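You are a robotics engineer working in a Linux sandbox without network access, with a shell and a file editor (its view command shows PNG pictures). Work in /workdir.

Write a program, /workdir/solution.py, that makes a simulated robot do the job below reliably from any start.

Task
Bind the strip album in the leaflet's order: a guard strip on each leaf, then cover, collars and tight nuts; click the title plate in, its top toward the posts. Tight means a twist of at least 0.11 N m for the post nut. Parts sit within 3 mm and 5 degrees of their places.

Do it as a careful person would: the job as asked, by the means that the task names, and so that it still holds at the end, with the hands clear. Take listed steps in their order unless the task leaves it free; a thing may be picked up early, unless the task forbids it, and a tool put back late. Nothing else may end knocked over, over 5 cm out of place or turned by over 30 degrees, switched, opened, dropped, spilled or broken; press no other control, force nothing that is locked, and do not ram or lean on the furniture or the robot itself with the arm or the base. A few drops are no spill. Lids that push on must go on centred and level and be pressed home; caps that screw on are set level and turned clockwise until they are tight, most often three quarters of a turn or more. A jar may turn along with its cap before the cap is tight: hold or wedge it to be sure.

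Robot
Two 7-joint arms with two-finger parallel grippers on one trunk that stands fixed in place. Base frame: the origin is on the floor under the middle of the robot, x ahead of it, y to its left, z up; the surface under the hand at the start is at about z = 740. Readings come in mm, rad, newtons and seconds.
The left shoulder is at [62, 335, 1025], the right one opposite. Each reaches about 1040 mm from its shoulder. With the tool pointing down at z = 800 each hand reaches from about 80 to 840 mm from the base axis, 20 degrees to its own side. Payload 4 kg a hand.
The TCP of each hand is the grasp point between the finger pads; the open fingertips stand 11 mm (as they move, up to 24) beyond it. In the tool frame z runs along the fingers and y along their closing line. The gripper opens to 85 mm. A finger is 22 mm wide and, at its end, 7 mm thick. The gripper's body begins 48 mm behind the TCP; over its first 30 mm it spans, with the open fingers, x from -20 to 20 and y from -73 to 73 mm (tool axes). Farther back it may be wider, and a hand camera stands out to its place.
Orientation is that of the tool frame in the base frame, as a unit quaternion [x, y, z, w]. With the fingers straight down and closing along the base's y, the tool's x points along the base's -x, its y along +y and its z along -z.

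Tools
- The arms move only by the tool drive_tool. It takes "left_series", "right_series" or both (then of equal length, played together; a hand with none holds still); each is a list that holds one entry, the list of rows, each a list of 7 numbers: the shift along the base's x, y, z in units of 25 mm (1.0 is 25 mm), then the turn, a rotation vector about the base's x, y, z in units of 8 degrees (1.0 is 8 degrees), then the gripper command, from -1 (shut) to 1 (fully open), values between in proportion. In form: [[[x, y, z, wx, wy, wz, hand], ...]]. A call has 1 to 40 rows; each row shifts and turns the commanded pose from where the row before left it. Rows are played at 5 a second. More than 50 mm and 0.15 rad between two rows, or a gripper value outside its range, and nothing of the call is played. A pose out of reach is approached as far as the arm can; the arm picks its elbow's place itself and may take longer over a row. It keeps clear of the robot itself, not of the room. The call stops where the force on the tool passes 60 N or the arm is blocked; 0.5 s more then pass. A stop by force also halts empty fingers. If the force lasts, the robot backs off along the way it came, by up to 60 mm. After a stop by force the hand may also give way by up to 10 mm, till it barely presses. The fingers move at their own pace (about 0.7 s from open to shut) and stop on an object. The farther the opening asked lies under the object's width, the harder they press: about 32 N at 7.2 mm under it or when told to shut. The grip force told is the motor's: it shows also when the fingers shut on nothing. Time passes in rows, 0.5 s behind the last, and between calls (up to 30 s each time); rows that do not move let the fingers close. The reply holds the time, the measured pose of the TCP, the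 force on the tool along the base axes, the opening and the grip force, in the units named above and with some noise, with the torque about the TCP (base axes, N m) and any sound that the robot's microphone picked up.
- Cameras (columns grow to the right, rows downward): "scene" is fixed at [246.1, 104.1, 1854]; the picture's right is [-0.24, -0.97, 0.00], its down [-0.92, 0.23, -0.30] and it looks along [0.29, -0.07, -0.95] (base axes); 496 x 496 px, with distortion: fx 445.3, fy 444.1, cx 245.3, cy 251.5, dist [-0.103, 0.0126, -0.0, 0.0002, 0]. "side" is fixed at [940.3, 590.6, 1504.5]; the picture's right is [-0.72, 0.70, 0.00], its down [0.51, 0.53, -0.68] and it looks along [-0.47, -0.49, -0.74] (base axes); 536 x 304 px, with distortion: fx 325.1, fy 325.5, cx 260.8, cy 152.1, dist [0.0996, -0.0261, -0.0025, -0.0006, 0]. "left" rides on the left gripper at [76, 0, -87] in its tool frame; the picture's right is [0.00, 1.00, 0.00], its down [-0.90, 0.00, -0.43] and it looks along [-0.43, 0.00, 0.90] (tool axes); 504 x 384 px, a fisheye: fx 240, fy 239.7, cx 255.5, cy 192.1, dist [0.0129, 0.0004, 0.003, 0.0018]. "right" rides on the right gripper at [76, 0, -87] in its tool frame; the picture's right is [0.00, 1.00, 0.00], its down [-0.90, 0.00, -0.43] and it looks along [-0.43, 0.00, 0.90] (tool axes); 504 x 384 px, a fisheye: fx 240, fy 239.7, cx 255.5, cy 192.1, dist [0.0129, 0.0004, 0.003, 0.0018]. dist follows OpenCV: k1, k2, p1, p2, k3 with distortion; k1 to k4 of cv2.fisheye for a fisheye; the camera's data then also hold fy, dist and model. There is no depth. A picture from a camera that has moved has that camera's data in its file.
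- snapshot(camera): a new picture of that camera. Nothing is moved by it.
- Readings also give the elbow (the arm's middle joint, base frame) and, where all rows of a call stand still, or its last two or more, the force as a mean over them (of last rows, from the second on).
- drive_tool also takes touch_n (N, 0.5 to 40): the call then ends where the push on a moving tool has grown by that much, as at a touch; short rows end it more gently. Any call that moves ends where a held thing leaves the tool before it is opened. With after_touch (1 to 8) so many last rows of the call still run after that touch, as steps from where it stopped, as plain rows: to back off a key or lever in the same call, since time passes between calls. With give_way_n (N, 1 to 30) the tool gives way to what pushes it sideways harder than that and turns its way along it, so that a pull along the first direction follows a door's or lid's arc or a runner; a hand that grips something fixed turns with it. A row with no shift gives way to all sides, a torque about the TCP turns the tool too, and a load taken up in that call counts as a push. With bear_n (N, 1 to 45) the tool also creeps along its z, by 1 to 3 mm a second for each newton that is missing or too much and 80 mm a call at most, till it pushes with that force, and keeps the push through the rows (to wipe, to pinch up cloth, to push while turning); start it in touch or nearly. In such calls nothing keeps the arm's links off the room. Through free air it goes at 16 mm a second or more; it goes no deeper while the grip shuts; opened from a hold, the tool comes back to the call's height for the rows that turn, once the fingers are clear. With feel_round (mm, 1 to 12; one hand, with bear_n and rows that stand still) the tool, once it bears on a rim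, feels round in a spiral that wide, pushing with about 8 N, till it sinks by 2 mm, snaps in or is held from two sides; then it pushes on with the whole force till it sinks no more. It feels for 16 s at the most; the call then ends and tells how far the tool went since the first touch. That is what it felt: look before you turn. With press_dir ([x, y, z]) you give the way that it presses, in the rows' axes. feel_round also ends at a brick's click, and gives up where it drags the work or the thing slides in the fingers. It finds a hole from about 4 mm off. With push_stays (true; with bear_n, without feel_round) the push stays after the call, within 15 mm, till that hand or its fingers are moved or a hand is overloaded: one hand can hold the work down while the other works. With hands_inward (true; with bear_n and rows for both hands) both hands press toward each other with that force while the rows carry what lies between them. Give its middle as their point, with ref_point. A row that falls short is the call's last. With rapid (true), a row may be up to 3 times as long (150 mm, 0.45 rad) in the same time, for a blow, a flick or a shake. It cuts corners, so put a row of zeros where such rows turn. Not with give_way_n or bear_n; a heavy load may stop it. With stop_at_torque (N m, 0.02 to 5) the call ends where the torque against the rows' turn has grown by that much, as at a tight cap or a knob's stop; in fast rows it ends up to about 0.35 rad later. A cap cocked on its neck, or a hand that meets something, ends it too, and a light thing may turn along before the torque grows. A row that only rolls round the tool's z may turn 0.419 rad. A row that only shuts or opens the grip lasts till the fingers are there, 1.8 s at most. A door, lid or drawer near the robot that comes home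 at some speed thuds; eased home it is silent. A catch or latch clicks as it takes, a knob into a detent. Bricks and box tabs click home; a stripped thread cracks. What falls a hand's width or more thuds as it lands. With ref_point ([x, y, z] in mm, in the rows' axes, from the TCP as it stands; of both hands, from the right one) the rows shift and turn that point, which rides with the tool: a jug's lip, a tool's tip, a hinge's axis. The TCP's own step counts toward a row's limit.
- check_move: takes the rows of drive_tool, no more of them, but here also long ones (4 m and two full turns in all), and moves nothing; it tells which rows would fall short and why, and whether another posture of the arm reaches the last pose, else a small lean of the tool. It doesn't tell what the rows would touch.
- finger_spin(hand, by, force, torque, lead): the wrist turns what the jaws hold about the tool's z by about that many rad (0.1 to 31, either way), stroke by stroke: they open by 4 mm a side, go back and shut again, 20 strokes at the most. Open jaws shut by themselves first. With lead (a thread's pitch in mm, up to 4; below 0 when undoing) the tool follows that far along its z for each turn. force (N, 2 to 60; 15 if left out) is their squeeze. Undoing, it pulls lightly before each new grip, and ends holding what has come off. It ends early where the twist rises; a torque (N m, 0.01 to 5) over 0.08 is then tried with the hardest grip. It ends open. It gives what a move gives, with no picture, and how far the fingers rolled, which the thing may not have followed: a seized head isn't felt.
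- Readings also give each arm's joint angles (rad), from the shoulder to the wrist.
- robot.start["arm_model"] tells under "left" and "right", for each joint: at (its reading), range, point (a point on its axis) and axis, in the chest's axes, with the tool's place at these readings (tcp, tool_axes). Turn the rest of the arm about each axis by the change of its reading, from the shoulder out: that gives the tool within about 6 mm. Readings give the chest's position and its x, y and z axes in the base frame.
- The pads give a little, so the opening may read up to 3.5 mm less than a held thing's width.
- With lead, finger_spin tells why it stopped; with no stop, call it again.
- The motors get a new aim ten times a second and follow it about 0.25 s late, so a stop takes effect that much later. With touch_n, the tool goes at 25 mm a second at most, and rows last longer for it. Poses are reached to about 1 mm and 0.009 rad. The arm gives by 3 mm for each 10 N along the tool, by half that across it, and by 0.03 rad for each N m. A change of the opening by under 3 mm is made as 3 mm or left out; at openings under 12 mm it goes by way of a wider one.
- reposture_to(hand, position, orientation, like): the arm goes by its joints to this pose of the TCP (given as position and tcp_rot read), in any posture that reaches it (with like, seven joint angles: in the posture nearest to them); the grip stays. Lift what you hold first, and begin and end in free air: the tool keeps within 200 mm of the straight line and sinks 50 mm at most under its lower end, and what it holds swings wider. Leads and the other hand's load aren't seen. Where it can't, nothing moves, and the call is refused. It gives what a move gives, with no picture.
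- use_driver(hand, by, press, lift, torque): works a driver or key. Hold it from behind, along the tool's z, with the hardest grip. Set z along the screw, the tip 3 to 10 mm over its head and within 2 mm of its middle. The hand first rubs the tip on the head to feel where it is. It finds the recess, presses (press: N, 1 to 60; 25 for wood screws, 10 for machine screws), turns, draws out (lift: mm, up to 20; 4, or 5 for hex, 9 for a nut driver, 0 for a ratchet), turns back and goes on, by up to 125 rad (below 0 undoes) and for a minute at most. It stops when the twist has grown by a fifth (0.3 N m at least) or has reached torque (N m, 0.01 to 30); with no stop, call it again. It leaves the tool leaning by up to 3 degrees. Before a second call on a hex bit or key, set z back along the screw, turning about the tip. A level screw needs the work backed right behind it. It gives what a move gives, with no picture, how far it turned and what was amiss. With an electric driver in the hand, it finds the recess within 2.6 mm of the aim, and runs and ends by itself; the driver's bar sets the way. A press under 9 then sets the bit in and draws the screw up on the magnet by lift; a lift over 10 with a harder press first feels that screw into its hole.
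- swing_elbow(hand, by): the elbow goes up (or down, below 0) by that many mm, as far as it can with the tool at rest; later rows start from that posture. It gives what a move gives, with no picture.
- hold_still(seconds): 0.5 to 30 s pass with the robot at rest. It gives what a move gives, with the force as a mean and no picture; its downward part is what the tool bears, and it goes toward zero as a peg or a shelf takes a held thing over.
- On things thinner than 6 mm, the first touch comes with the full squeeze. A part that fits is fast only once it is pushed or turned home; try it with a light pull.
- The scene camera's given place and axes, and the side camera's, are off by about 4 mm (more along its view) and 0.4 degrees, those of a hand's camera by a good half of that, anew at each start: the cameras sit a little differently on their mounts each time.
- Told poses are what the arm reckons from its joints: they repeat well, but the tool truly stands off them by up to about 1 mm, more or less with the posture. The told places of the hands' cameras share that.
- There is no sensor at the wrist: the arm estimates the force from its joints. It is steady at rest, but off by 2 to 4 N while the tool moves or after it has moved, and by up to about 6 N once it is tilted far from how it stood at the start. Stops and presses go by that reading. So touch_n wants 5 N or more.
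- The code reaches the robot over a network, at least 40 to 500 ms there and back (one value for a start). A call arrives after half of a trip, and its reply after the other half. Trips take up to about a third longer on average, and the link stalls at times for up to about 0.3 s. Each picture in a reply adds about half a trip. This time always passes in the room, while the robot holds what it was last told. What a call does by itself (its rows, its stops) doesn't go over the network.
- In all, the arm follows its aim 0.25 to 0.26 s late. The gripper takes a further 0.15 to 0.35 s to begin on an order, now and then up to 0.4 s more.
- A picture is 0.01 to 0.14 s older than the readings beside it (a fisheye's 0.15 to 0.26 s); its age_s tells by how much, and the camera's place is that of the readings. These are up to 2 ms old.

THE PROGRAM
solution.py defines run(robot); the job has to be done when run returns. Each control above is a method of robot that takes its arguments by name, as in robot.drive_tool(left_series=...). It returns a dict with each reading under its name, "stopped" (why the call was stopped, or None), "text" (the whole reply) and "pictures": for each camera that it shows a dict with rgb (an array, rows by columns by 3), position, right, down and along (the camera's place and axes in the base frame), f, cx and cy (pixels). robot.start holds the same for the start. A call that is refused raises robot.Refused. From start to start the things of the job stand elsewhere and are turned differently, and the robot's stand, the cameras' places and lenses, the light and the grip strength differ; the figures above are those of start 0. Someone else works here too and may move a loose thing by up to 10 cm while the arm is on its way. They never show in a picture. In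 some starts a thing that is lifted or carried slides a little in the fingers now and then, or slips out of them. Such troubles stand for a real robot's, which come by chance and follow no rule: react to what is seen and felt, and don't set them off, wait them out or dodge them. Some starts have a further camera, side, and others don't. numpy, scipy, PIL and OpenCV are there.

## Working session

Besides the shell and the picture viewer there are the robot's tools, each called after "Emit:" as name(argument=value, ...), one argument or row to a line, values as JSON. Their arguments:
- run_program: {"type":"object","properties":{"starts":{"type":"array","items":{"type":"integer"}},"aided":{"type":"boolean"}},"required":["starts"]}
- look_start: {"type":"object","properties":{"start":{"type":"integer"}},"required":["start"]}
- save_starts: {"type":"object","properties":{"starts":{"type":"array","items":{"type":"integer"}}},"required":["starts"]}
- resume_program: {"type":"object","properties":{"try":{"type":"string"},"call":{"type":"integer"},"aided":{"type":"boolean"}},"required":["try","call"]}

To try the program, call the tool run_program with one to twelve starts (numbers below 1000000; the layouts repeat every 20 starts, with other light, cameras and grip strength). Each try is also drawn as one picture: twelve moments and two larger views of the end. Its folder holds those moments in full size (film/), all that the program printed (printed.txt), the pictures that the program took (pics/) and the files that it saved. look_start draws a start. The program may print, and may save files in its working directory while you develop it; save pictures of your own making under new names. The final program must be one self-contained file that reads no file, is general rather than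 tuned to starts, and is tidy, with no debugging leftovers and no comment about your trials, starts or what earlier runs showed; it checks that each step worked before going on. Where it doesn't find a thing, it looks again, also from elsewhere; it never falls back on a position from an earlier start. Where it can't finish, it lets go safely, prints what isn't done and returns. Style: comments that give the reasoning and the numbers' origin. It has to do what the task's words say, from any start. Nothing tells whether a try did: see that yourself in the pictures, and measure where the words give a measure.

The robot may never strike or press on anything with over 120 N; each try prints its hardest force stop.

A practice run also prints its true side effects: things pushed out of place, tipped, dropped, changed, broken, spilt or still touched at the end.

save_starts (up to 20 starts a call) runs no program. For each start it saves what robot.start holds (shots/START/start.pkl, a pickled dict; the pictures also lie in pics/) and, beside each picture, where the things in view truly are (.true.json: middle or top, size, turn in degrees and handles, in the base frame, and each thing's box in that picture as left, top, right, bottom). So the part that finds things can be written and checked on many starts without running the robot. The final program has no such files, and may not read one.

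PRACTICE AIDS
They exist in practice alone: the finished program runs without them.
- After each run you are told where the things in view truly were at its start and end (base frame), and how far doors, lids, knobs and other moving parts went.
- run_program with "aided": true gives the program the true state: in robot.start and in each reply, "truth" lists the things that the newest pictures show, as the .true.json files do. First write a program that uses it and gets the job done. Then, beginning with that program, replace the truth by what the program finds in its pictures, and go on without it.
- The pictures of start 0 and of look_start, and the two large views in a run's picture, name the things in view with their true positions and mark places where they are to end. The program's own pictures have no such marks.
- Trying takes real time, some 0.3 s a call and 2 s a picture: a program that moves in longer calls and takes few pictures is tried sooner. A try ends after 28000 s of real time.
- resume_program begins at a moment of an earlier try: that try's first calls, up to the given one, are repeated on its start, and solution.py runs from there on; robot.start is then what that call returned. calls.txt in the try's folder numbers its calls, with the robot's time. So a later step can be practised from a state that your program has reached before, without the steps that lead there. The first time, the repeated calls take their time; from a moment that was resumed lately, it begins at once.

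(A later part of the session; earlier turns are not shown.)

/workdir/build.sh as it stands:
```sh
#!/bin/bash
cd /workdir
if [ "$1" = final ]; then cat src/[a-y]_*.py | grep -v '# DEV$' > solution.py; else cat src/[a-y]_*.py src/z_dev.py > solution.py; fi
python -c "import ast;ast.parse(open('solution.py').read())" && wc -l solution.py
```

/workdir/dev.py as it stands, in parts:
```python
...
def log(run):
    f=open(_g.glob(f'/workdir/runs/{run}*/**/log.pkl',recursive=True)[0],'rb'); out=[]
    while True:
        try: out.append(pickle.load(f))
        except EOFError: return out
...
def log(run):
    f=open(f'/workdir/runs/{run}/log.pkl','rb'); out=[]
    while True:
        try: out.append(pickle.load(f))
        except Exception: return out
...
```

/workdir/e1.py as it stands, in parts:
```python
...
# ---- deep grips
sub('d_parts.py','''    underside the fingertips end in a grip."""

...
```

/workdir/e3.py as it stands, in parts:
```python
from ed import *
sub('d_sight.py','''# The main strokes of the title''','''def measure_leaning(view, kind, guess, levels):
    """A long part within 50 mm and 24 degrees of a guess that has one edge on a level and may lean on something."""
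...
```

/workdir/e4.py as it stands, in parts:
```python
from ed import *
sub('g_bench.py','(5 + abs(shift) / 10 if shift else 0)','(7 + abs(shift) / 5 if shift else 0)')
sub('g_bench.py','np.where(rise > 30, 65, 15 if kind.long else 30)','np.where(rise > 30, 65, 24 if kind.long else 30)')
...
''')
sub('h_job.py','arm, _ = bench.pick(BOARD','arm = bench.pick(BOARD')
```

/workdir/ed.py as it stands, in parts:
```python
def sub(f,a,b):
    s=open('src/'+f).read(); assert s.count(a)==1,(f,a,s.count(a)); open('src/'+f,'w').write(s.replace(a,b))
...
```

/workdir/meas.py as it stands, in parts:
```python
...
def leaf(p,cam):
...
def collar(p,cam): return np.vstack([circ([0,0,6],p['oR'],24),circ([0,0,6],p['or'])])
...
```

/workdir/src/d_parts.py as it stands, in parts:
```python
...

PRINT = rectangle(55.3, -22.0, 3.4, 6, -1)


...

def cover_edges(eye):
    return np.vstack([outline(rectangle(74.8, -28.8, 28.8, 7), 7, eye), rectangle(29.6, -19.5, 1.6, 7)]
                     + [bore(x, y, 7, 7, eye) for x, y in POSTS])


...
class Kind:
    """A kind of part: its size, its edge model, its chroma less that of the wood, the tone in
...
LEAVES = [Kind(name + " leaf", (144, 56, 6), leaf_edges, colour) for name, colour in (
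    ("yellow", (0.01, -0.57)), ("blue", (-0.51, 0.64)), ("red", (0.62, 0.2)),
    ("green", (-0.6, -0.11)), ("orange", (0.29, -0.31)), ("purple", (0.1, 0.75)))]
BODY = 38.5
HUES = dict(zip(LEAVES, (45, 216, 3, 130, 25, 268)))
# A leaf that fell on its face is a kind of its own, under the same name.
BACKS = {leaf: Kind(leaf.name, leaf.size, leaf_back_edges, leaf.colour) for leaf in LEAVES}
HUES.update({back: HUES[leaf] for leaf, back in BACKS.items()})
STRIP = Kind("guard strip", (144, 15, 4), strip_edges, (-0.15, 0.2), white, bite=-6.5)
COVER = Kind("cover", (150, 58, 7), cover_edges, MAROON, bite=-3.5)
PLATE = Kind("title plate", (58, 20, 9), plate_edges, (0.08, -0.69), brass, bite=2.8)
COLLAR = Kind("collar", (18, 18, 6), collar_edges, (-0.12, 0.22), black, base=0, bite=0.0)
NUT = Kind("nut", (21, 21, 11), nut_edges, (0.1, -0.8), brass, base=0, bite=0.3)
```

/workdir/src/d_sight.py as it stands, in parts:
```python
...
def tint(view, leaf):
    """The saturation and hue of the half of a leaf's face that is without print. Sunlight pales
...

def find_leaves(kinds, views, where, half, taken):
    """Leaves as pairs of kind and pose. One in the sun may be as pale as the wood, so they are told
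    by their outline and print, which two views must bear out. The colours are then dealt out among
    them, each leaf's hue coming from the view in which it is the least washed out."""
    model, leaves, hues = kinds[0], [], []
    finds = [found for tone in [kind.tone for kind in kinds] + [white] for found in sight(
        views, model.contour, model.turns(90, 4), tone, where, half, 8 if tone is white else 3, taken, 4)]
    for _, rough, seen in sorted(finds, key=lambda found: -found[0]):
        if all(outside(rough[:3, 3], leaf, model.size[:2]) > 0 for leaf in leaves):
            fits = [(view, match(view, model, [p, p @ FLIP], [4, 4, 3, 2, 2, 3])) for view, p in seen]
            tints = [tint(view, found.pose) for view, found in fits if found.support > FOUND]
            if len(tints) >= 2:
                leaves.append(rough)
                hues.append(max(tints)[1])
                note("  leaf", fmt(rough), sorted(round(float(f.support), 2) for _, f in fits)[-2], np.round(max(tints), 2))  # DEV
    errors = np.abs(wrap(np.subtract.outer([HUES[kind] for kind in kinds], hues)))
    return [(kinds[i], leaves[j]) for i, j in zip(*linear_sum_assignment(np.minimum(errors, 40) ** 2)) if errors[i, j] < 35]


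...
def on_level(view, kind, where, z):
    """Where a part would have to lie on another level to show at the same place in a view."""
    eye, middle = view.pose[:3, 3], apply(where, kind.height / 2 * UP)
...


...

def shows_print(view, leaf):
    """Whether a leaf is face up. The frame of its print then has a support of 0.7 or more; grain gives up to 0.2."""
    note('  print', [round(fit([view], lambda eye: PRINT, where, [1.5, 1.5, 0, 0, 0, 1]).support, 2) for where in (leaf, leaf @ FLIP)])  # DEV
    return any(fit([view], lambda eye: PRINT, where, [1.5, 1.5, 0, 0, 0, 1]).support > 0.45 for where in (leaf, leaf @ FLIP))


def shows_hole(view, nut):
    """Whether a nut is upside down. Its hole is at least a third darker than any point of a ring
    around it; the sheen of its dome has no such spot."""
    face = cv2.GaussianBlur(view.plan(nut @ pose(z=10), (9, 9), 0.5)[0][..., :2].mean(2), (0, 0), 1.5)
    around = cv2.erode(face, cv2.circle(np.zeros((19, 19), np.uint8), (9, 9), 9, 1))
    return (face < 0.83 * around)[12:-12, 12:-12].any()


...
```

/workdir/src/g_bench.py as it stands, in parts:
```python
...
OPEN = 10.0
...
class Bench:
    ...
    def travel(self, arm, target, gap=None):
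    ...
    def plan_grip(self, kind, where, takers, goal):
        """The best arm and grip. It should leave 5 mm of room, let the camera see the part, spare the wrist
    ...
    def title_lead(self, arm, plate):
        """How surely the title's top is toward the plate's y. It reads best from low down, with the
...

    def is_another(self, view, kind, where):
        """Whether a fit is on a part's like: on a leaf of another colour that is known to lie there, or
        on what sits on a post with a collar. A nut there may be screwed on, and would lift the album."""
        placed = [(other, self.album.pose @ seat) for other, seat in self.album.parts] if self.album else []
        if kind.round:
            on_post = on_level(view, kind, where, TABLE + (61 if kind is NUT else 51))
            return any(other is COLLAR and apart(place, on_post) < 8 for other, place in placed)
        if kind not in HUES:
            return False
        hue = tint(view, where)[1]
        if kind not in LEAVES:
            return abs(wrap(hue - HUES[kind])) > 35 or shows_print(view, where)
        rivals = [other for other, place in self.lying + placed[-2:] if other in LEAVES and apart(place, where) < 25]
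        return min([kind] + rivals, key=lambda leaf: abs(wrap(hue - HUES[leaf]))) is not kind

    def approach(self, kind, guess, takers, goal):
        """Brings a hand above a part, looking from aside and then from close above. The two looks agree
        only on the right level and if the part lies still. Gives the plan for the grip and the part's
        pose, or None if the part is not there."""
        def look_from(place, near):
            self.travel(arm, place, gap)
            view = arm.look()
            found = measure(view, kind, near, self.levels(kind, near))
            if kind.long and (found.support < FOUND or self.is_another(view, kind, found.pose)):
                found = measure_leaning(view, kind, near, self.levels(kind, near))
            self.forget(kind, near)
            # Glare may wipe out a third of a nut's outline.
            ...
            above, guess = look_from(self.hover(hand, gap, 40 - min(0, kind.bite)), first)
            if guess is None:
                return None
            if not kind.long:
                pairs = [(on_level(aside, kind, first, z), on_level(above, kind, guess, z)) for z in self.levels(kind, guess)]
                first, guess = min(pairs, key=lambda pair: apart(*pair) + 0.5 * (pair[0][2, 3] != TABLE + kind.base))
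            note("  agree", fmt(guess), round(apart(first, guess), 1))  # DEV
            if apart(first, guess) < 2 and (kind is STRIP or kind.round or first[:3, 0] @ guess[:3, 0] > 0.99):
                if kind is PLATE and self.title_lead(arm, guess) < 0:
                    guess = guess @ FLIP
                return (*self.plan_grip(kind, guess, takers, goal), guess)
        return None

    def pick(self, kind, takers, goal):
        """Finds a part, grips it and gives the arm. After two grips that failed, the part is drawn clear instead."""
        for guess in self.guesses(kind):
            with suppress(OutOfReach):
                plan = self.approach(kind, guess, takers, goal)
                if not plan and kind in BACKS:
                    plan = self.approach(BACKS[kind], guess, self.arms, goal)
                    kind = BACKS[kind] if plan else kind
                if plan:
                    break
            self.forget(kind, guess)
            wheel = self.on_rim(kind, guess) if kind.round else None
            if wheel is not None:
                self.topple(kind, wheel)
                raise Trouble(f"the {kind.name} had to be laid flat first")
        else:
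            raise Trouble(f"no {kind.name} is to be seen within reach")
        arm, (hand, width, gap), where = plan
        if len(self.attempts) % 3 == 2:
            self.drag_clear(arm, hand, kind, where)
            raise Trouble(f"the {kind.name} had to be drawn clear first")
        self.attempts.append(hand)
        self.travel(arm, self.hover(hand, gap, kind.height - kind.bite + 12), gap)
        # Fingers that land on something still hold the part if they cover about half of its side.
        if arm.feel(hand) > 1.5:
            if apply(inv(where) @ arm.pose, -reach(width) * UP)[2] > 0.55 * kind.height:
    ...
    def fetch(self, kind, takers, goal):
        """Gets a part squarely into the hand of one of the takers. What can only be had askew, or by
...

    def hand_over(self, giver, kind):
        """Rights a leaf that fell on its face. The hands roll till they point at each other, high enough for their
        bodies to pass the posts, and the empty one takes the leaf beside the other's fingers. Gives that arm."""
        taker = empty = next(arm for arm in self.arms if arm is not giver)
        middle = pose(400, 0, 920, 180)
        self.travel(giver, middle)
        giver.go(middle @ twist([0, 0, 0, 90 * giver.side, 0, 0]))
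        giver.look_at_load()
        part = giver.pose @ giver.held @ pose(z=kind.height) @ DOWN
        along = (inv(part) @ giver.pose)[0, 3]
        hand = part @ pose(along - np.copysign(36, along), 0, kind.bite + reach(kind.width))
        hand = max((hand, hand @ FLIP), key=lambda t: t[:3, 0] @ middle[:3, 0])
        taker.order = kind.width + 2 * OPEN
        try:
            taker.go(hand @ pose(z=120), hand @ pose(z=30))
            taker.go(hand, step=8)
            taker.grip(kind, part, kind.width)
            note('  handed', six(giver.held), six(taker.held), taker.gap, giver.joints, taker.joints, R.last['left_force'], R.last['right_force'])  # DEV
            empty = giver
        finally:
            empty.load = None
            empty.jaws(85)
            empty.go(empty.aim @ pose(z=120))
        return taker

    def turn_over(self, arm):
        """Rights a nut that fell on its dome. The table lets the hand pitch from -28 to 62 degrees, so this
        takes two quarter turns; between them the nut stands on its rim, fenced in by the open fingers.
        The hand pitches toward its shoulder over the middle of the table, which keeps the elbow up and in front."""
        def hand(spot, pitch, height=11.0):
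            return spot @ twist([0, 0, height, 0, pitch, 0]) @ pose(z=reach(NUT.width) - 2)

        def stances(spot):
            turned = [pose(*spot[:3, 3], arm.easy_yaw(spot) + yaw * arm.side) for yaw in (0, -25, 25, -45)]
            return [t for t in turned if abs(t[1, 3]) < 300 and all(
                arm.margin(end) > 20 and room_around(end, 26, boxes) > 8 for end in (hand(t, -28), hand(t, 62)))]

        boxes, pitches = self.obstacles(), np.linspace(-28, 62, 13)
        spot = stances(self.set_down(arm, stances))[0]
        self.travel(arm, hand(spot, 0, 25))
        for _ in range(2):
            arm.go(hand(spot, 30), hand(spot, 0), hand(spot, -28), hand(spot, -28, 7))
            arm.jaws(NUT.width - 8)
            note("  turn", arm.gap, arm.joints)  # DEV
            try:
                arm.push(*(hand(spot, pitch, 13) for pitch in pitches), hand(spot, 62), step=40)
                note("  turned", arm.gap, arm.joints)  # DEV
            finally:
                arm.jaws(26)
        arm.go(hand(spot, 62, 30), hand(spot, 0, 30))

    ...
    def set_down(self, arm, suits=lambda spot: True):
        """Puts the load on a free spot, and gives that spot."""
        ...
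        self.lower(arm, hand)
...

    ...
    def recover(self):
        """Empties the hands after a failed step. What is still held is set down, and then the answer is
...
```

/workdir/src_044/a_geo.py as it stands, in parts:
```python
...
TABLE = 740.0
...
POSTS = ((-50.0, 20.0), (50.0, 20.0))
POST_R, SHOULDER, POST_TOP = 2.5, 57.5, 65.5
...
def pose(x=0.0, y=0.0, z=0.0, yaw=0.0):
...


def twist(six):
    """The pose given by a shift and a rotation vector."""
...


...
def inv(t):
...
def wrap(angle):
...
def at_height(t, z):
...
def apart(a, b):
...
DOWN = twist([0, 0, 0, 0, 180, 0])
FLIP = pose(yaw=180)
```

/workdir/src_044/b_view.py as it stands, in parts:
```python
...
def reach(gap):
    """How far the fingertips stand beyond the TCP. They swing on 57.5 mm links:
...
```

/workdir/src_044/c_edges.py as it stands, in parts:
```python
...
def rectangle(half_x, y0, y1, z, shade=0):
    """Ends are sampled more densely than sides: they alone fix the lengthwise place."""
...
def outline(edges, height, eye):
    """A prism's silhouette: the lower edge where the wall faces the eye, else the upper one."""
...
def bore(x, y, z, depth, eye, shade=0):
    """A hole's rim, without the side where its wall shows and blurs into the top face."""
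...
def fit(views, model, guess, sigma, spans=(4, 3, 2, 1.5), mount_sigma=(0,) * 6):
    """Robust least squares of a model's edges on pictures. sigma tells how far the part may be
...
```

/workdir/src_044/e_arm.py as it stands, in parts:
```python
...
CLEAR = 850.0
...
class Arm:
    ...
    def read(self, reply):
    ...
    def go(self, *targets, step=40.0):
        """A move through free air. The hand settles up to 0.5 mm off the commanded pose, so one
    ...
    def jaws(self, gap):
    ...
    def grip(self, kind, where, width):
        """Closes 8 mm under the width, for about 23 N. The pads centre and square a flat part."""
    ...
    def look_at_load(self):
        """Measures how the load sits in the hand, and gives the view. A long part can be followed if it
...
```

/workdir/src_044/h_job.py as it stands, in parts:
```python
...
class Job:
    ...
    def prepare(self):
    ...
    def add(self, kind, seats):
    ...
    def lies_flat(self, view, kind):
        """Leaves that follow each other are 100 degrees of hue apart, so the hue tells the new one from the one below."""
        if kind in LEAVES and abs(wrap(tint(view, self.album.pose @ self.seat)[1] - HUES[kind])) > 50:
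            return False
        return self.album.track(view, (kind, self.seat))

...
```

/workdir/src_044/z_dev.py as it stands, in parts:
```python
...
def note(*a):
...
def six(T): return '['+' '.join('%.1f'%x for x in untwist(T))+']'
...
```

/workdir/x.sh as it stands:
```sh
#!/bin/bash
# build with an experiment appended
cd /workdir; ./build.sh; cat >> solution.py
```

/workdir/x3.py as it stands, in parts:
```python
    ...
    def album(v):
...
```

```bash
cd /workdir && grep -n "HUES" src/*.py | cut -c1-150; cat > e_tmp.py <<'E'
from ed import *
import re
sub('d_parts.py','''PRINT = rectangle(55.3, -22.0, 3.4, 6, -1)
''','''# The frame printed on a leaf's face, and the recess in the cover's.
PRINT, RECESS = rectangle(55.3, -22.0, 3.4, 6, -1), rectangle(29.6, -19.5, 1.6, 7)
''')
sub('d_parts.py','''def cover_edges(eye):
    return np.vstack([outline(rectangle(74.8, -28.8, 28.8, 7), 7, eye), rectangle(29.6, -19.5, 1.6, 7)]
                     + [bore(x, y, 7, 7, eye) for x, y in POSTS])
''','''def cover_back_edges(eye):
    return np.vstack([outline(rectangle(74.8, -28.8, 28.8, 7), 7, eye)] + [bore(x, y, 7, 7, eye) for x, y in POSTS])


def cover_edges(eye):
    return np.vstack([cover_back_edges(eye), RECESS])
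''')
sub('d_parts.py','''HUES = dict(zip(LEAVES, (45, 216, 3, 130, 25, 268)))
# A leaf that fell on its face is a kind of its own, under the same name.
BACKS = {leaf: Kind(leaf.name, leaf.size, leaf_back_edges, leaf.colour) for leaf in LEAVES}
HUES.update({back: HUES[leaf] for leaf, back in BACKS.items()})
''','')
sub('d_parts.py','''brass, base=0, bite=0.3)
''','''brass, base=0, bite=0.3)
HUES = {kind.name: hue for kind, hue in zip(LEAVES + [COVER], (45, 216, 3, 130, 25, 268, 348))}
# A part that fell on its face is a kind of its own, under the same name.
BACKS = {kind: Kind(kind.name, kind.size, edges, kind.colour, bite=kind.bite) for kind, edges in
         [(leaf, leaf_back_edges) for leaf in LEAVES] + [(COVER, cover_back_edges), (PLATE, plate_edges)]}
''')
sub('d_sight.py','[HUES[kind] for kind in kinds]','[HUES[kind.name] for kind in kinds]')
s=open('src/d_sight.py').read()
a=s.index('def shows_print'); b=s.index('def shows_hole')
s=s[:a]+'''def shows_mark(view, mark, part):
    """Whether a part has some edges on top, either way round. They have a support of 0.7 or more; grain gives 0.2."""
    note('  mark', [round(float(fit([view], lambda eye: mark, where, [1.5, 1.5, 0, 0, 0, 1]).support), 2) for where in (part, part @ FLIP)])  # DEV
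    return any(fit([view], lambda eye: mark, where, [1.5, 1.5, 0, 0, 0, 1]).support > 0.45 for where in (part, part @ FLIP))


'''+s[b:]
open('src/d_sight.py','w').write(s)
s=open('src/g_bench.py').read()
a=s.index('    def is_another'); b=s.index('    def approach')
s=s[:a]+'''    def is_another(self, view, kind, where):
        """Whether a fit is on a part's other side or on its like: on a leaf of another colour that is known to lie
        there, or on what sits on a post with a collar. A nut there may be screwed on, and would lift the album."""
        placed = [(other, self.album.pose @ seat) for other, seat in self.album.parts] if self.album else []
        if kind.round:
            on_post = on_level(view, kind, where, TABLE + (61 if kind is NUT else 51))
            return any(other is COLLAR and apart(place, on_post) < 8 for other, place in placed)
        if kind in LEAVES:
            rivals = [other for other, place in self.lying + placed[-2:] if other in LEAVES and apart(place, where) < 25]
            return min([kind] + rivals, key=lambda leaf: hue_error(view, leaf, where)) is not kind
        if kind in BACKS.values():
            return hue_error(view, kind, where) > 35 or any(shows_mark(view, mark, where) for mark in (PRINT, RECESS))
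        return kind is COVER and not shows_mark(view, RECESS, where)

'''+s[b:]
a=s.index('    def hand_over'); b=s.index('    def turn_over')
s=s[:a]+'''    def hand_over(self, giver, kind):
        """Rights a flat part that fell on its face, and gives the arm that then has it. The hands roll till they
        point at each other, with their bodies 40 mm above the posts, and the empty one takes the part beside
        the other's fingers. They roll on their way in and out, which keeps the elbows up."""
        def aside(arm):
            return middle @ pose(0, -250 * arm.side)

        middle = pose(400, 0, 920, 180)
        taker = empty = next(arm for arm in self.arms if arm is not giver)
        self.travel(giver, aside(giver))
        if kind.long:
            giver.look_at_load()
        offer = middle @ twist([0, 0, 0, 90 * giver.side, 0, 0])
        part = offer @ giver.held @ pose(z=kind.height) @ DOWN
        along = (inv(part) @ offer)[0, 3]
        hand = part @ pose(along - np.copysign(36 if kind.long else 25, along), 0, kind.bite + reach(kind.width))
        hand = max((hand, hand @ FLIP), key=lambda t: t[:3, 0] @ offer[:3, 0])
        taker.order = kind.width + 2 * OPEN
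        try:
            giver.go(offer)
            taker.go(hand @ pose(z=120), hand @ pose(z=30))
            taker.go(hand, step=8)
            taker.grip(kind, part, kind.width)
            note('  handed', six(giver.held), six(taker.held), taker.gap, giver.joints, taker.joints)  # DEV
            empty = giver
        finally:
            empty.load = None
            empty.jaws(kind.width + 2 * OPEN)
            for arm in sorted(self.arms, key=lambda arm: arm is not empty):
                arm.go(arm.aim @ pose(z=40), aside(arm))
        return taker

'''+s[b:]
open('src/g_bench.py','w').write(s)
sub('d_sight.py','''def find_leaves(''','''def hue_error(view, kind, where):
    return abs(wrap(tint(view, where)[1] - HUES[kind.name]))


def find_leaves(''')
sub('h_job.py','abs(wrap(tint(view, self.album.pose @ self.seat)[1] - HUES[kind])) > 50','hue_error(view, kind, self.album.pose @ self.seat) > 50')
sub('g_bench.py','''                if not plan and kind in BACKS:
                    plan = self.approach(BACKS[kind], guess, self.arms, goal)
                    kind = BACKS[kind] if plan else kind
''','''                if not plan and kind.long and kind in BACKS:
                    plan = self.approach(BACKS[kind], guess, self.arms, goal)
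''')
sub('g_bench.py','''                if kind is PLATE and self.title_lead(arm, guess) < 0:
                    guess = guess @ FLIP
                return (*self.plan_grip(kind, guess, takers, goal), guess)
''','''                lead = self.title_lead(arm, guess) if kind is PLATE else 1
                where = guess if lead > 0 else guess @ FLIP
                return (*self.plan_grip(kind, where, takers, goal), kind if abs(lead) > 0.15 else BACKS[kind], where)
''')
sub('g_bench.py','''Gives the plan for the grip and the part's
        pose, or None if the part is not there."""''','''Gives the plan for the grip and the part's kind
        and pose, or None if the part is not there. A plate without a title lies on its face."""''')
sub('g_bench.py','arm, (hand, width, gap), where = plan','arm, (hand, width, gap), kind, where = plan')
E
python e_tmp.py; cat > xh.py <<'E'
def experiment(job):
    b=job.bench; job.prepare()
    for kind in (PLATE,COVER,PLATE,LEAVES[0]):
        try:
            arm=b.fetch(kind,b.arms,job.album.pose); arm=b.hand_over(arm,BACKS[kind]); b.set_down(arm); note('FLIPPED',kind.name)
            arm=b.fetch(kind,b.arms,job.album.pose); arm.go(at_height(arm.aim,CLEAR)); arm.look_at_load(); note('OK',kind.name); b.set_down(arm)
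        except Trouble as t: note('TROUBLE',t); b.recover()
E
./x.sh < xh.py
```

```text
src/d_parts.py:107:HUES = dict(zip(LEAVES, (45, 216, 3, 130, 25, 268)))
src/d_parts.py:110:HUES.update({back: HUES[leaf] for leaf, back in BACKS.items()})
src/d_sight.py:92:    errors = np.abs(wrap(np.subtract.outer([HUES[kind] for kind in kinds], hues)))
src/g_bench.py:281:        if kind not in HUES:
src/g_bench.py:285:            return abs(wrap(hue - HUES[kind])) > 35 or shows_print(view, where)
src/g_bench.py:287:        return min([kind] + rivals, key=lambda leaf: abs(wrap(hue - HUES[leaf]))) is not kind
src/h_job.py:269:        if kind in LEAVES and abs(wrap(tint(view, self.album.pose @ self.seat)[1] - HUES[kind])) > 50:
2016 solution.py
```

Emit:
run_program(
  starts=[18,47,113],
  aided=true,
)

```text
start 18: the program ran to its end; ended at 653 s after 280 calls; force stops 0; side effects: none; picture: runs/047_start18/film.png
truly, at the start (base frame, mm): album back board middle [410.0, -41.0, 773.0], turned -170.0 degrees; yellow album leaf middle [597.0, -263.0, 753.0], turned -96.0 degrees; guard strip middle [456.0, 262.0, 752.0], turned -81.0 degrees; blue album leaf middle [370.0, 104.0, 753.0], turned -93.0 degrees; guard strip middle [500.0, 270.0, 752.0], turned -81.0 degrees; red album leaf middle [511.0, -254.0, 753.0], turned -96.0 degrees; guard strip middle [545.0, 277.0, 752.0], turned -81.0 degrees; green album leaf middle [544.0, 94.0, 753.0], turned -93.0 degrees; guard strip middle [589.0, 284.0, 752.0], turned -81.0 degrees; orange album leaf middle [424.0, -245.0, 753.0], turned -96.0 degrees; guard strip middle [633.0, 291.0, 752.0], turned -81.0 degrees; purple album leaf middle [457.0, 99.0, 753.0], turned -93.0 degrees; guard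 strip middle [678.0, 299.0, 752.0], turned -81.0 degrees; album cover middle [482.0, -425.0, 753.0], turned -65.0 degrees; post collar middle [405.0, -124.0, 743.0], turned 20.0 degrees; post collar middle [298.0, 32.0, 743.0], turned -132.0 degrees
truly, at the end (base frame, mm): album back board middle [410.0, -41.0, 773.0], turned -170.0 degrees; yellow album leaf middle [597.0, -268.0, 753.0], turned -95.0 degrees; guard strip middle [457.0, 262.0, 752.0], turned -81.0 degrees; blue album leaf middle [370.0, 104.0, 753.0], turned -93.0 degrees; guard strip middle [498.0, 269.0, 752.0], turned -79.0 degrees; red album leaf middle [511.0, -254.0, 753.0], turned -96.0 degrees; guard strip middle [545.0, 277.0, 752.0], turned -81.0 degrees; green album leaf middle [544.0, 94.0, 753.0], turned -93.0 degrees; guard strip middle [589.0, 284.0, 752.0], turned -81.0 degrees; orange album leaf middle [425.0, -245.0, 753.0], turned -96.0 degrees; guard strip middle [633.0, 291.0, 752.0], turned -81.0 degrees; purple album leaf middle [457.0, 99.0, 753.0], turned -93.0 degrees; guard strip middle [678.0, 299.0, 752.0], turned -81.0 degrees; album cover middle [486.0, -428.0, 753.0], turned 117.0 degrees; post collar middle [405.0, -124.0, 743.0], turned 20.0 degrees; post collar middle [298.0, 32.0, 743.0], turned -132.0 degrees

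start 47: the program ran to its end; ended at 628 s after 277 calls; force stops 0; side effects: none; picture: runs/047_start47/film.png
truly, at the start (base frame, mm): album back board middle [488.0, 12.0, 773.0], turned -86.0 degrees; yellow album leaf middle [571.0, -163.0, 753.0], turned -85.0 degrees; guard strip middle [405.0, 367.0, 752.0], turned -76.0 degrees; blue album leaf middle [336.0, 187.0, 753.0], turned -82.0 degrees; guard strip middle [448.0, 378.0, 752.0], turned -76.0 degrees; red album leaf middle [484.0, -170.0, 753.0], turned -85.0 degrees; guard strip middle [492.0, 388.0, 752.0], turned -76.0 degrees; green album leaf middle [508.0, 211.0, 753.0], turned -82.0 degrees; guard strip middle [536.0, 399.0, 752.0], turned -76.0 degrees; orange album leaf middle [398.0, -178.0, 753.0], turned -85.0 degrees; guard strip middle [579.0, 410.0, 752.0], turned -76.0 degrees; purple album leaf middle [422.0, 199.0, 753.0], turned -82.0 degrees; guard strip middle [623.0, 420.0, 752.0], turned -76.0 degrees; album cover middle [566.0, -357.0, 753.0], turned -62.0 degrees; post collar middle [568.0, 77.0, 743.0], turned -11.0 degrees; post collar middle [398.0, 25.0, 743.0], turned 30.0 degrees
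truly, at the end (base frame, mm): album back board middle [488.0, 12.0, 773.0], turned -86.0 degrees; yellow album leaf middle [566.0, -168.0, 753.0], turned 94.0 degrees; guard strip middle [405.0, 367.0, 752.0], turned -76.0 degrees; blue album leaf middle [336.0, 187.0, 753.0], turned -82.0 degrees; guard strip middle [448.0, 378.0, 752.0], turned -76.0 degrees; red album leaf middle [478.0, -171.0, 753.0], turned -85.0 degrees; guard strip middle [492.0, 388.0, 752.0], turned -76.0 degrees; green album leaf middle [508.0, 210.0, 753.0], turned -82.0 degrees; guard strip middle [536.0, 399.0, 752.0], turned -76.0 degrees; orange album leaf middle [391.0, -179.0, 753.0], turned -85.0 degrees; guard strip middle [579.0, 410.0, 752.0], turned -76.0 degrees; purple album leaf middle [422.0, 199.0, 753.0], turned -82.0 degrees; guard strip middle [623.0, 420.0, 752.0], turned -76.0 degrees; album cover middle [561.0, -361.0, 753.0], turned 117.0 degrees; post collar middle [568.0, 77.0, 743.0], turned -11.0 degrees; post collar middle [398.0, 25.0, 743.0], turned 30.0 degrees

start 113: the program ran to its end; ended at 611 s after 258 calls; force stops 0; side effects: none; picture: runs/047_start113/film.png
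truly, at the start (base frame, mm): album back board middle [589.0, 38.0, 773.0], turned -83.0 degrees; yellow album leaf middle [672.0, -163.0, 753.0], turned -93.0 degrees; guard strip middle [421.0, 377.0, 752.0], turned -90.0 degrees; blue album leaf middle [460.0, 198.0, 753.0], turned -85.0 degrees; guard strip middle [466.0, 376.0, 752.0], turned -90.0 degrees; red album leaf middle [585.0, -159.0, 753.0], turned -93.0 degrees; guard strip middle [511.0, 376.0, 752.0], turned -90.0 degrees; green album leaf middle [634.0, 213.0, 753.0], turned -85.0 degrees; guard strip middle [556.0, 376.0, 752.0], turned -90.0 degrees; orange album leaf middle [498.0, -155.0, 753.0], turned -93.0 degrees; guard strip middle [601.0, 376.0, 752.0], turned -90.0 degrees; purple album leaf middle [547.0, 205.0, 753.0], turned -85.0 degrees; guard strip middle [646.0, 376.0, 752.0], turned -90.0 degrees; album cover middle [711.0, -356.0, 753.0], turned -93.0 degrees; post collar middle [409.0, -3.0, 743.0], turned -115.0 degrees; post collar middle [428.0, -293.0, 743.0], turned -72.0 degrees
truly, at the end (base frame, mm): album back board middle [589.0, 38.0, 773.0], turned -83.0 degrees; yellow album leaf middle [669.0, -167.0, 753.0], turned -95.0 degrees; guard strip middle [421.0, 377.0, 752.0], turned -90.0 degrees; blue album leaf middle [462.0, 197.0, 753.0], turned -85.0 degrees; guard strip middle [466.0, 376.0, 752.0], turned -90.0 degrees; red album leaf middle [582.0, -159.0, 753.0], turned -93.0 degrees; guard strip middle [511.0, 376.0, 752.0], turned -90.0 degrees; green album leaf middle [634.0, 213.0, 753.0], turned -85.0 degrees; guard strip middle [556.0, 376.0, 752.0], turned -90.0 degrees; orange album leaf middle [496.0, -155.0, 753.0], turned -93.0 degrees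; guard strip middle [601.0, 376.0, 752.0], turned -90.0 degrees; purple album leaf middle [547.0, 205.0, 753.0], turned -85.0 degrees; guard strip middle [646.0, 376.0, 752.0], turned -90.0 degrees; album cover middle [417.0, -362.0, 743.0], turned 180.0 degrees; post collar middle [409.0, -3.0, 743.0], turned -115.0 degrees; post collar middle [428.0, -293.0, 743.0], turned -72.0 degrees
```

```bash
cd /workdir; for s in 18 47 113; do echo == $s; grep "title -\?[0-9]\|handed\|FLIPPED\|OK\|TROUBLE\|STOP\|astray" runs/047_start$s/dev.txt | sed 's/  */ /g' | awk '$3=="title"{printf "T%s ",$4;next} $3=="handed"{print $1,"handed",$16,"giver j2",$18,"j6",$22,"taker j2",$25;next} $3=="astray"{if(($5+0)^2>9)print;next} {print}'; done
```

```text
== 18
T0.3 52 handed 19.9 giver j2 1.428, j6 0.602, taker j2 1.119,
59 178s FLIPPED title plate
T0.01 T0.03 T0.02 T0.05 79 handed 19.9 giver j2 1.122, j6 1.189, taker j2 1.166,
T0.24 97 244s OK title plate
114 handed 58.0 giver j2 1.325, j6 0.759, taker j2 1.082,
122 309s FLIPPED cover
137 handed 58.5 giver j2 1.08, j6 1.337, taker j2 1.119,
153 372s OK cover
T0.2 171 handed 19.9 giver j2 1.134, j6 1.166, taker j2 1.063,
178 434s FLIPPED title plate
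T0.03 T-0.01 T-0.01 T-0.02 198 handed 19.9 giver j2 1.056, j6 1.471, taker j2 1.082,
T-0.14 T-0.2 219 503s OK title plate
236 handed 56.0 giver j2 1.098, j6 1.279, taker j2 1.038,
243 570s FLIPPED yellow leaf
259 handed 56.0 giver j2 1.052, j6 1.576, taker j2 1.094,
276 639s OK yellow leaf
== 47
T0.29 51 handed 20.0 giver j2 1.047, j6 1.55, taker j2 1.07,
59 166s FLIPPED title plate
T0.07 T0.1 T0.09 T0.06 79 handed 20.0 giver j2 1.679, j6 0.248, taker j2 1.065,
T0.24 97 230s OK title plate
114 handed 58.0 giver j2 1.052, j6 1.576, taker j2 1.248,
121 292s FLIPPED cover
136 handed 58.0 giver j2 1.253, j6 0.895, taker j2 1.045,
152 351s OK cover
T0.24 170 handed 20.0 giver j2 1.047, j6 1.581, taker j2 1.105,
177 409s FLIPPED title plate
T0.03 T-0.06 T-0.07 T-0.1 197 handed 20.0 giver j2 1.614, j6 0.326, taker j2 1.049,
T-0.25 215 472s OK title plate
232 handed 55.9 giver j2 1.054, j6 1.6, taker j2 1.192,
239 535s FLIPPED yellow leaf
256 handed 55.9 giver j2 1.056, j6 1.679, taker j2 1.484,
273 614s OK yellow leaf
== 113
T0.23 47 handed 20.0 giver j2 1.056, j6 1.511, taker j2 1.262,
55 163s FLIPPED title plate
T-0.02 T-0.04 T-0.09 T-0.09 77 handed 20.0 giver j2 1.054, j6 1.532, taker j2 1.124,
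T-0.19 96 244s OK title plate
113 handed 58.1 giver j2 1.054, j6 1.613, taker j2 1.089,
120 310s FLIPPED cover
135 handed 58.1 giver j2 1.08, j6 1.34, taker j2 1.045,
151 371s OK cover
T0.09 T0.27 171 handed 20.0 giver j2 1.051, j6 1.623, taker j2 1.07,
178 435s FLIPPED title plate
T-0.03 T-0.04 T-0.03 T-0.05 199 470s TROUBLE the title plate is not in the fingers
214 handed 55.9 giver j2 1.052, j6 1.676, taker j2 1.047,
221 530s FLIPPED yellow leaf
237 handed 55.9 giver j2 1.063, j6 1.475, taker j2 1.047,
254 597s OK yellow leaf
```

```bash
cd /workdir && awk '$1>=176 && $1<=201' runs/047_start113/dev.txt | cut -c1-200; python - <<'E'
from dev import *
L=log('047_start113')
for i in range(190,201):
    n,k,r=L[i]
    if 'left_position' in r: print(i,list(k)[0][:5],r['left_position'],r['left_finger_gap'],r['right_position'],r['right_finger_gap'],(r['stopped'] or '')[:100],r.get('heard'))
E
```

```text
177 433s   feel left [1.1 -0.7 -0.2 -0.1 0.0 0.0] False
178 435s FLIPPED title plate
178 435s   plan left [480.4 -9.2 766.9 y-179.9 t0.0] [0.0 0.1 27.1 -0.0 -0.2 -180.0] -0.1 30.0
180 437s   measure title plate [480.9 -9.8 739.7 y0.6 t0.0] 0.88 58
180 437s   plan left [480.9 -9.8 766.8 y-179.4 t0.0] [0.0 -0.0 27.1 0.0 0.0 180.0] -0.1 30.0
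182 439s   measure title plate [481.5 -10.7 739.7 y0.1 t0.0] 0.9 58
182 439s   agree [481.6 -10.7 740.0 y0.1 t0.0] 1.1
184 440s   title -0.03
186 442s   title -0.04
188 443s   title -0.03
190 444s   title -0.05
190 444s   plan right [481.6 -10.7 767.1 y-179.9 t0.0] [0.0 0.0 27.1 0.0 0.0 -0.0] 1.0 30.0
193 455s   feel right [-0.1 0.5 0.4 0.1 -0.0 0.1] False
194 457s   grip right title plate 20.0 [0.1 0.0 -27.7 0.0 0.0 0.0]
199 470s TROUBLE the title plate is not in the fingers
200 471s   plan right [675.5 -168.4 761.5 y85.5 t0.0] [0.0 -5.5 11.5 0.0 0.0 0.0] 2.6 77.0
191 left_ [299.1, 520.2, 949.5] 30.0 [299.6, -520.4, 950.8] 40.0  None
192 right [299.3, 520.0, 949.5] 30.0 [482.0, -11.3, 785.5] 30.0  None
193 right [299.3, 520.1, 949.6] 30.0 [481.7, -11.2, 767.5] 30.0  None
194 right [299.2, 520.1, 949.6] 30.0 [481.7, -11.1, 767.7] 20.0  None
195 right [299.2, 520.1, 949.6] 30.0 [399.8, -249.7, 919.7] 20.0  None
196 right [299.4, 520.0, 949.5] 30.0 [400.0, -95.0, 919.4] 11.1 stopped in row 8 (right hand): the held thing left the tool; the commanded pose is now the measured  thud
197 left_ [299.3, 520.0, 949.5] 40.0 [399.9, -94.9, 919.5] 11.1  None
198 left_ [399.4, 249.4, 919.8] 40.0 [399.9, -95.1, 919.6] 11.1  None
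199 right [399.3, 249.4, 919.7] 40.0 [400.4, -249.7, 920.3] 11.1  None
200 right [399.4, 249.3, 919.8] 40.0 [400.3, -249.6, 920.2] 30.0  None
```

```bash
cd /workdir && cat > xh2.py <<'E'
def experiment(job):
    import random as rd
    rd.seed(sum(R.start['right_position'])+R.start['pictures']['scene']['f']); b=job.bench; job.prepare(); z=8
    for n,kind in enumerate(LEAVES[:4]+[COVER]):
        try:
            arm=b.fetch(kind,b.arms,job.album.pose)
            if n%2: arm=b.hand_over(arm,BACKS[kind]); off=(rd.uniform(-25,25),rd.choice((-45,-25,55)))
            else: off=(rd.choice((-1,1))*rd.uniform(6,15),rd.uniform(-4,12))
            spot=job.album.pose@pose(*off,POST_TOP+12,rd.uniform(-8,8))
            b.travel(arm,min((spot@inv(arm.held),spot@FLIP@inv(arm.held))[:1+n%2],key=arm.strain)); w=arm.order; arm.jaws(85); note('DROP',kind.name,n%2,off); arm.jaws(w)
        except Trouble as t: note('  (',t)
        for i in range(8):
            try: job.add(kind,[pose(z=z)]); note('OK',kind.name,i); z+=6; break
            except Trouble as t:
                note('TROUBLE',t)
                if 'to be seen' in str(t) or i==7: note('FAILED',kind.name); return
LAST=480
E
./x.sh < xh2.py
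```

```text
2016 solution.py
```

Emit:
run_program(
  starts=[38,62,90,135],
  aided=true,
)

```text
start 38: the program ran to its end; ended at 785 s after 349 calls; force stops 0; side effects: none; picture: runs/048_start38/film.png
truly, at the start (base frame, mm): album back board middle [410.0, -40.0, 773.0], turned -170.0 degrees; yellow album leaf middle [597.0, -263.0, 753.0], turned -96.0 degrees; guard strip middle [456.0, 263.0, 752.0], turned -81.0 degrees; blue album leaf middle [370.0, 104.0, 753.0], turned -93.0 degrees; guard strip middle [500.0, 270.0, 752.0], turned -81.0 degrees; red album leaf middle [511.0, -254.0, 753.0], turned -96.0 degrees; guard strip middle [544.0, 277.0, 752.0], turned -81.0 degrees; green album leaf middle [544.0, 95.0, 753.0], turned -93.0 degrees; guard strip middle [589.0, 284.0, 752.0], turned -81.0 degrees; orange album leaf middle [424.0, -245.0, 753.0], turned -96.0 degrees; guard strip middle [633.0, 292.0, 752.0], turned -81.0 degrees; purple album leaf middle [457.0, 99.0, 753.0], turned -93.0 degrees; guard strip middle [678.0, 299.0, 752.0], turned -81.0 degrees; album cover middle [482.0, -425.0, 753.0], turned -65.0 degrees; post collar middle [405.0, -124.0, 743.0], turned 20.0 degrees; post collar middle [298.0, 32.0, 743.0], turned -132.0 degrees
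truly, at the end (base frame, mm): album back board middle [418.0, -94.0, 773.0], turned -173.0 degrees; yellow album leaf middle [418.0, -94.0, 751.0], turned -173.0 degrees; guard strip middle [456.0, 268.0, 752.0], turned -79.0 degrees; blue album leaf middle [418.0, -94.0, 757.0], turned -173.0 degrees; guard strip middle [500.0, 270.0, 752.0], turned -81.0 degrees; red album leaf middle [433.0, -106.0, 784.0], turned -173.0 degrees; guard strip middle [544.0, 277.0, 752.0], turned -81.0 degrees; green album leaf middle [541.0, 101.0, 753.0], turned -98.0 degrees; guard strip middle [589.0, 284.0, 752.0], turned -81.0 degrees; orange album leaf middle [424.0, -245.0, 753.0], turned -96.0 degrees; guard strip middle [633.0, 292.0, 752.0], turned -81.0 degrees; purple album leaf middle [464.0, 123.0, 753.0], turned -97.0 degrees; guard strip middle [678.0, 299.0, 752.0], turned -81.0 degrees; album cover middle [482.0, -425.0, 753.0], turned -65.0 degrees; post collar middle [485.0, -160.0, 743.0], turned 20.0 degrees; post collar middle [298.0, 32.0, 743.0], turned -132.0 degrees

start 62: the program ran to its end; ended at 417 s after 168 calls; force stops 0; side effects: none; picture: runs/048_start62/film.png
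truly, at the start (base frame, mm): album back board middle [576.0, -25.0, 773.0], turned 178.0 degrees; yellow album leaf middle [593.0, -153.0, 753.0], turned -89.0 degrees; guard strip middle [410.0, 420.0, 752.0], turned -87.0 degrees; blue album leaf middle [483.0, 124.0, 753.0], turned -91.0 degrees; guard strip middle [455.0, 422.0, 752.0], turned -87.0 degrees; red album leaf middle [506.0, -155.0, 753.0], turned -89.0 degrees; guard strip middle [500.0, 425.0, 752.0], turned -87.0 degrees; green album leaf middle [657.0, 122.0, 753.0], turned -91.0 degrees; guard strip middle [545.0, 427.0, 752.0], turned -87.0 degrees; orange album leaf middle [419.0, -156.0, 753.0], turned -89.0 degrees; guard strip middle [590.0, 429.0, 752.0], turned -87.0 degrees; purple album leaf middle [570.0, 123.0, 753.0], turned -91.0 degrees; guard strip middle [634.0, 431.0, 752.0], turned -87.0 degrees; album cover middle [563.0, -373.0, 753.0], turned -78.0 degrees; post collar middle [449.0, 284.0, 743.0], turned 10.0 degrees; post collar middle [470.0, 5.0, 743.0], turned 28.0 degrees
truly, at the end (base frame, mm): album back board middle [608.0, -108.0, 773.0], turned 172.0 degrees; yellow album leaf middle [621.0, -112.0, 774.0], turned 172.0 degrees; guard strip middle [410.0, 420.0, 752.0], turned -87.0 degrees; blue album leaf middle [483.0, 124.0, 753.0], turned -91.0 degrees; guard strip middle [455.0, 422.0, 752.0], turned -87.0 degrees; red album leaf middle [504.0, -167.0, 753.0], turned -95.0 degrees; guard strip middle [500.0, 425.0, 752.0], turned -87.0 degrees; green album leaf middle [658.0, 122.0, 753.0], turned -89.0 degrees; guard strip middle [545.0, 427.0, 752.0], turned -87.0 degrees; orange album leaf middle [418.0, -160.0, 753.0], turned -95.0 degrees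; guard strip middle [590.0, 429.0, 752.0], turned -87.0 degrees; purple album leaf middle [577.0, 106.0, 753.0], turned -92.0 degrees; guard strip middle [634.0, 431.0, 752.0], turned -87.0 degrees; album cover middle [563.0, -373.0, 753.0], turned -78.0 degrees; post collar middle [449.0, 284.0, 743.0], turned 10.0 degrees; post collar middle [470.0, 5.0, 743.0], turned 28.0 degrees

start 90: the program ran to its end; ended at 275 s after 95 calls; force stops 0; side effects: none; picture: runs/048_start90/film.png
truly, at the start (base frame, mm): album back board middle [455.0, 30.0, 773.0], turned -90.0 degrees; yellow album leaf middle [506.0, -139.0, 753.0], turned -81.0 degrees; guard strip middle [251.0, 413.0, 752.0], turned -89.0 degrees; blue album leaf middle [290.0, 225.0, 753.0], turned -99.0 degrees; guard strip middle [296.0, 414.0, 752.0], turned -89.0 degrees; red album leaf middle [420.0, -152.0, 753.0], turned -81.0 degrees; guard strip middle [341.0, 415.0, 752.0], turned -89.0 degrees; green album leaf middle [462.0, 197.0, 753.0], turned -99.0 degrees; guard strip middle [386.0, 416.0, 752.0], turned -89.0 degrees; orange album leaf middle [334.0, -165.0, 753.0], turned -81.0 degrees; guard strip middle [431.0, 417.0, 752.0], turned -89.0 degrees; purple album leaf middle [376.0, 211.0, 753.0], turned -99.0 degrees; guard strip middle [476.0, 418.0, 752.0], turned -89.0 degrees; album cover middle [470.0, -350.0, 753.0], turned -107.0 degrees; post collar middle [307.0, -12.0, 743.0], turned -109.0 degrees; post collar middle [263.0, -176.0, 743.0], turned 111.0 degrees
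truly, at the end (base frame, mm): album back board middle [455.0, 30.0, 773.0], turned -90.0 degrees; yellow album leaf middle [452.0, 21.0, 774.0], turned -95.0 degrees; guard strip middle [251.0, 413.0, 752.0], turned -89.0 degrees; blue album leaf middle [290.0, 225.0, 753.0], turned -99.0 degrees; guard strip middle [296.0, 414.0, 752.0], turned -89.0 degrees; red album leaf middle [419.0, -152.0, 753.0], turned -81.0 degrees; guard strip middle [341.0, 415.0, 752.0], turned -89.0 degrees; green album leaf middle [462.0, 197.0, 753.0], turned -99.0 degrees; guard strip middle [386.0, 416.0, 752.0], turned -89.0 degrees; orange album leaf middle [333.0, -165.0, 753.0], turned -81.0 degrees; guard strip middle [431.0, 417.0, 752.0], turned -89.0 degrees; purple album leaf middle [376.0, 211.0, 753.0], turned -99.0 degrees; guard strip middle [476.0, 418.0, 752.0], turned -89.0 degrees; album cover middle [470.0, -350.0, 753.0], turned -107.0 degrees; post collar middle [307.0, -12.0, 743.0], turned -109.0 degrees; post collar middle [263.0, -176.0, 743.0], turned 111.0 degrees

start 135: the program ran to its end; ended at 485 s after 195 calls; force stops 0; side effects: none; picture: runs/048_start135/film.png
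truly, at the start (base frame, mm): album back board middle [622.0, 49.0, 773.0], turned -88.0 degrees; yellow album leaf middle [710.0, -134.0, 753.0], turned -87.0 degrees; guard strip middle [612.0, 412.0, 752.0], turned -95.0 degrees; blue album leaf middle [513.0, 209.0, 753.0], turned -84.0 degrees; guard strip middle [657.0, 408.0, 752.0], turned -95.0 degrees; red album leaf middle [623.0, -138.0, 753.0], turned -87.0 degrees; guard strip middle [701.0, 404.0, 752.0], turned -95.0 degrees; green album leaf middle [686.0, 228.0, 753.0], turned -84.0 degrees; guard strip middle [746.0, 399.0, 752.0], turned -95.0 degrees; orange album leaf middle [536.0, -143.0, 753.0], turned -87.0 degrees; guard strip middle [791.0, 395.0, 752.0], turned -95.0 degrees; purple album leaf middle [599.0, 218.0, 753.0], turned -84.0 degrees; guard strip middle [836.0, 391.0, 752.0], turned -95.0 degrees; album cover middle [581.0, -344.0, 753.0], turned -58.0 degrees; post collar middle [451.0, -254.0, 743.0], turned -130.0 degrees; post collar middle [729.0, -7.0, 743.0], turned -159.0 degrees
truly, at the end (base frame, mm): album back board middle [622.0, 49.0, 773.0], turned -88.0 degrees; yellow album leaf middle [619.0, 42.0, 774.0], turned -93.0 degrees; guard strip middle [612.0, 412.0, 752.0], turned -95.0 degrees; blue album leaf middle [513.0, 209.0, 753.0], turned -84.0 degrees; guard strip middle [657.0, 408.0, 752.0], turned -95.0 degrees; red album leaf middle [622.0, -138.0, 753.0], turned -87.0 degrees; guard strip middle [701.0, 404.0, 752.0], turned -95.0 degrees; green album leaf middle [686.0, 228.0, 753.0], turned -84.0 degrees; guard strip middle [746.0, 399.0, 752.0], turned -95.0 degrees; orange album leaf middle [534.0, -144.0, 753.0], turned -86.0 degrees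; guard strip middle [791.0, 395.0, 752.0], turned -95.0 degrees; purple album leaf middle [599.0, 218.0, 753.0], turned -84.0 degrees; guard strip middle [836.0, 391.0, 752.0], turned -95.0 degrees; album cover middle [581.0, -344.0, 753.0], turned -58.0 degrees; post collar middle [451.0, -254.0, 743.0], turned -130.0 degrees; post collar middle [729.0, -7.0, 743.0], turned -159.0 degrees
```

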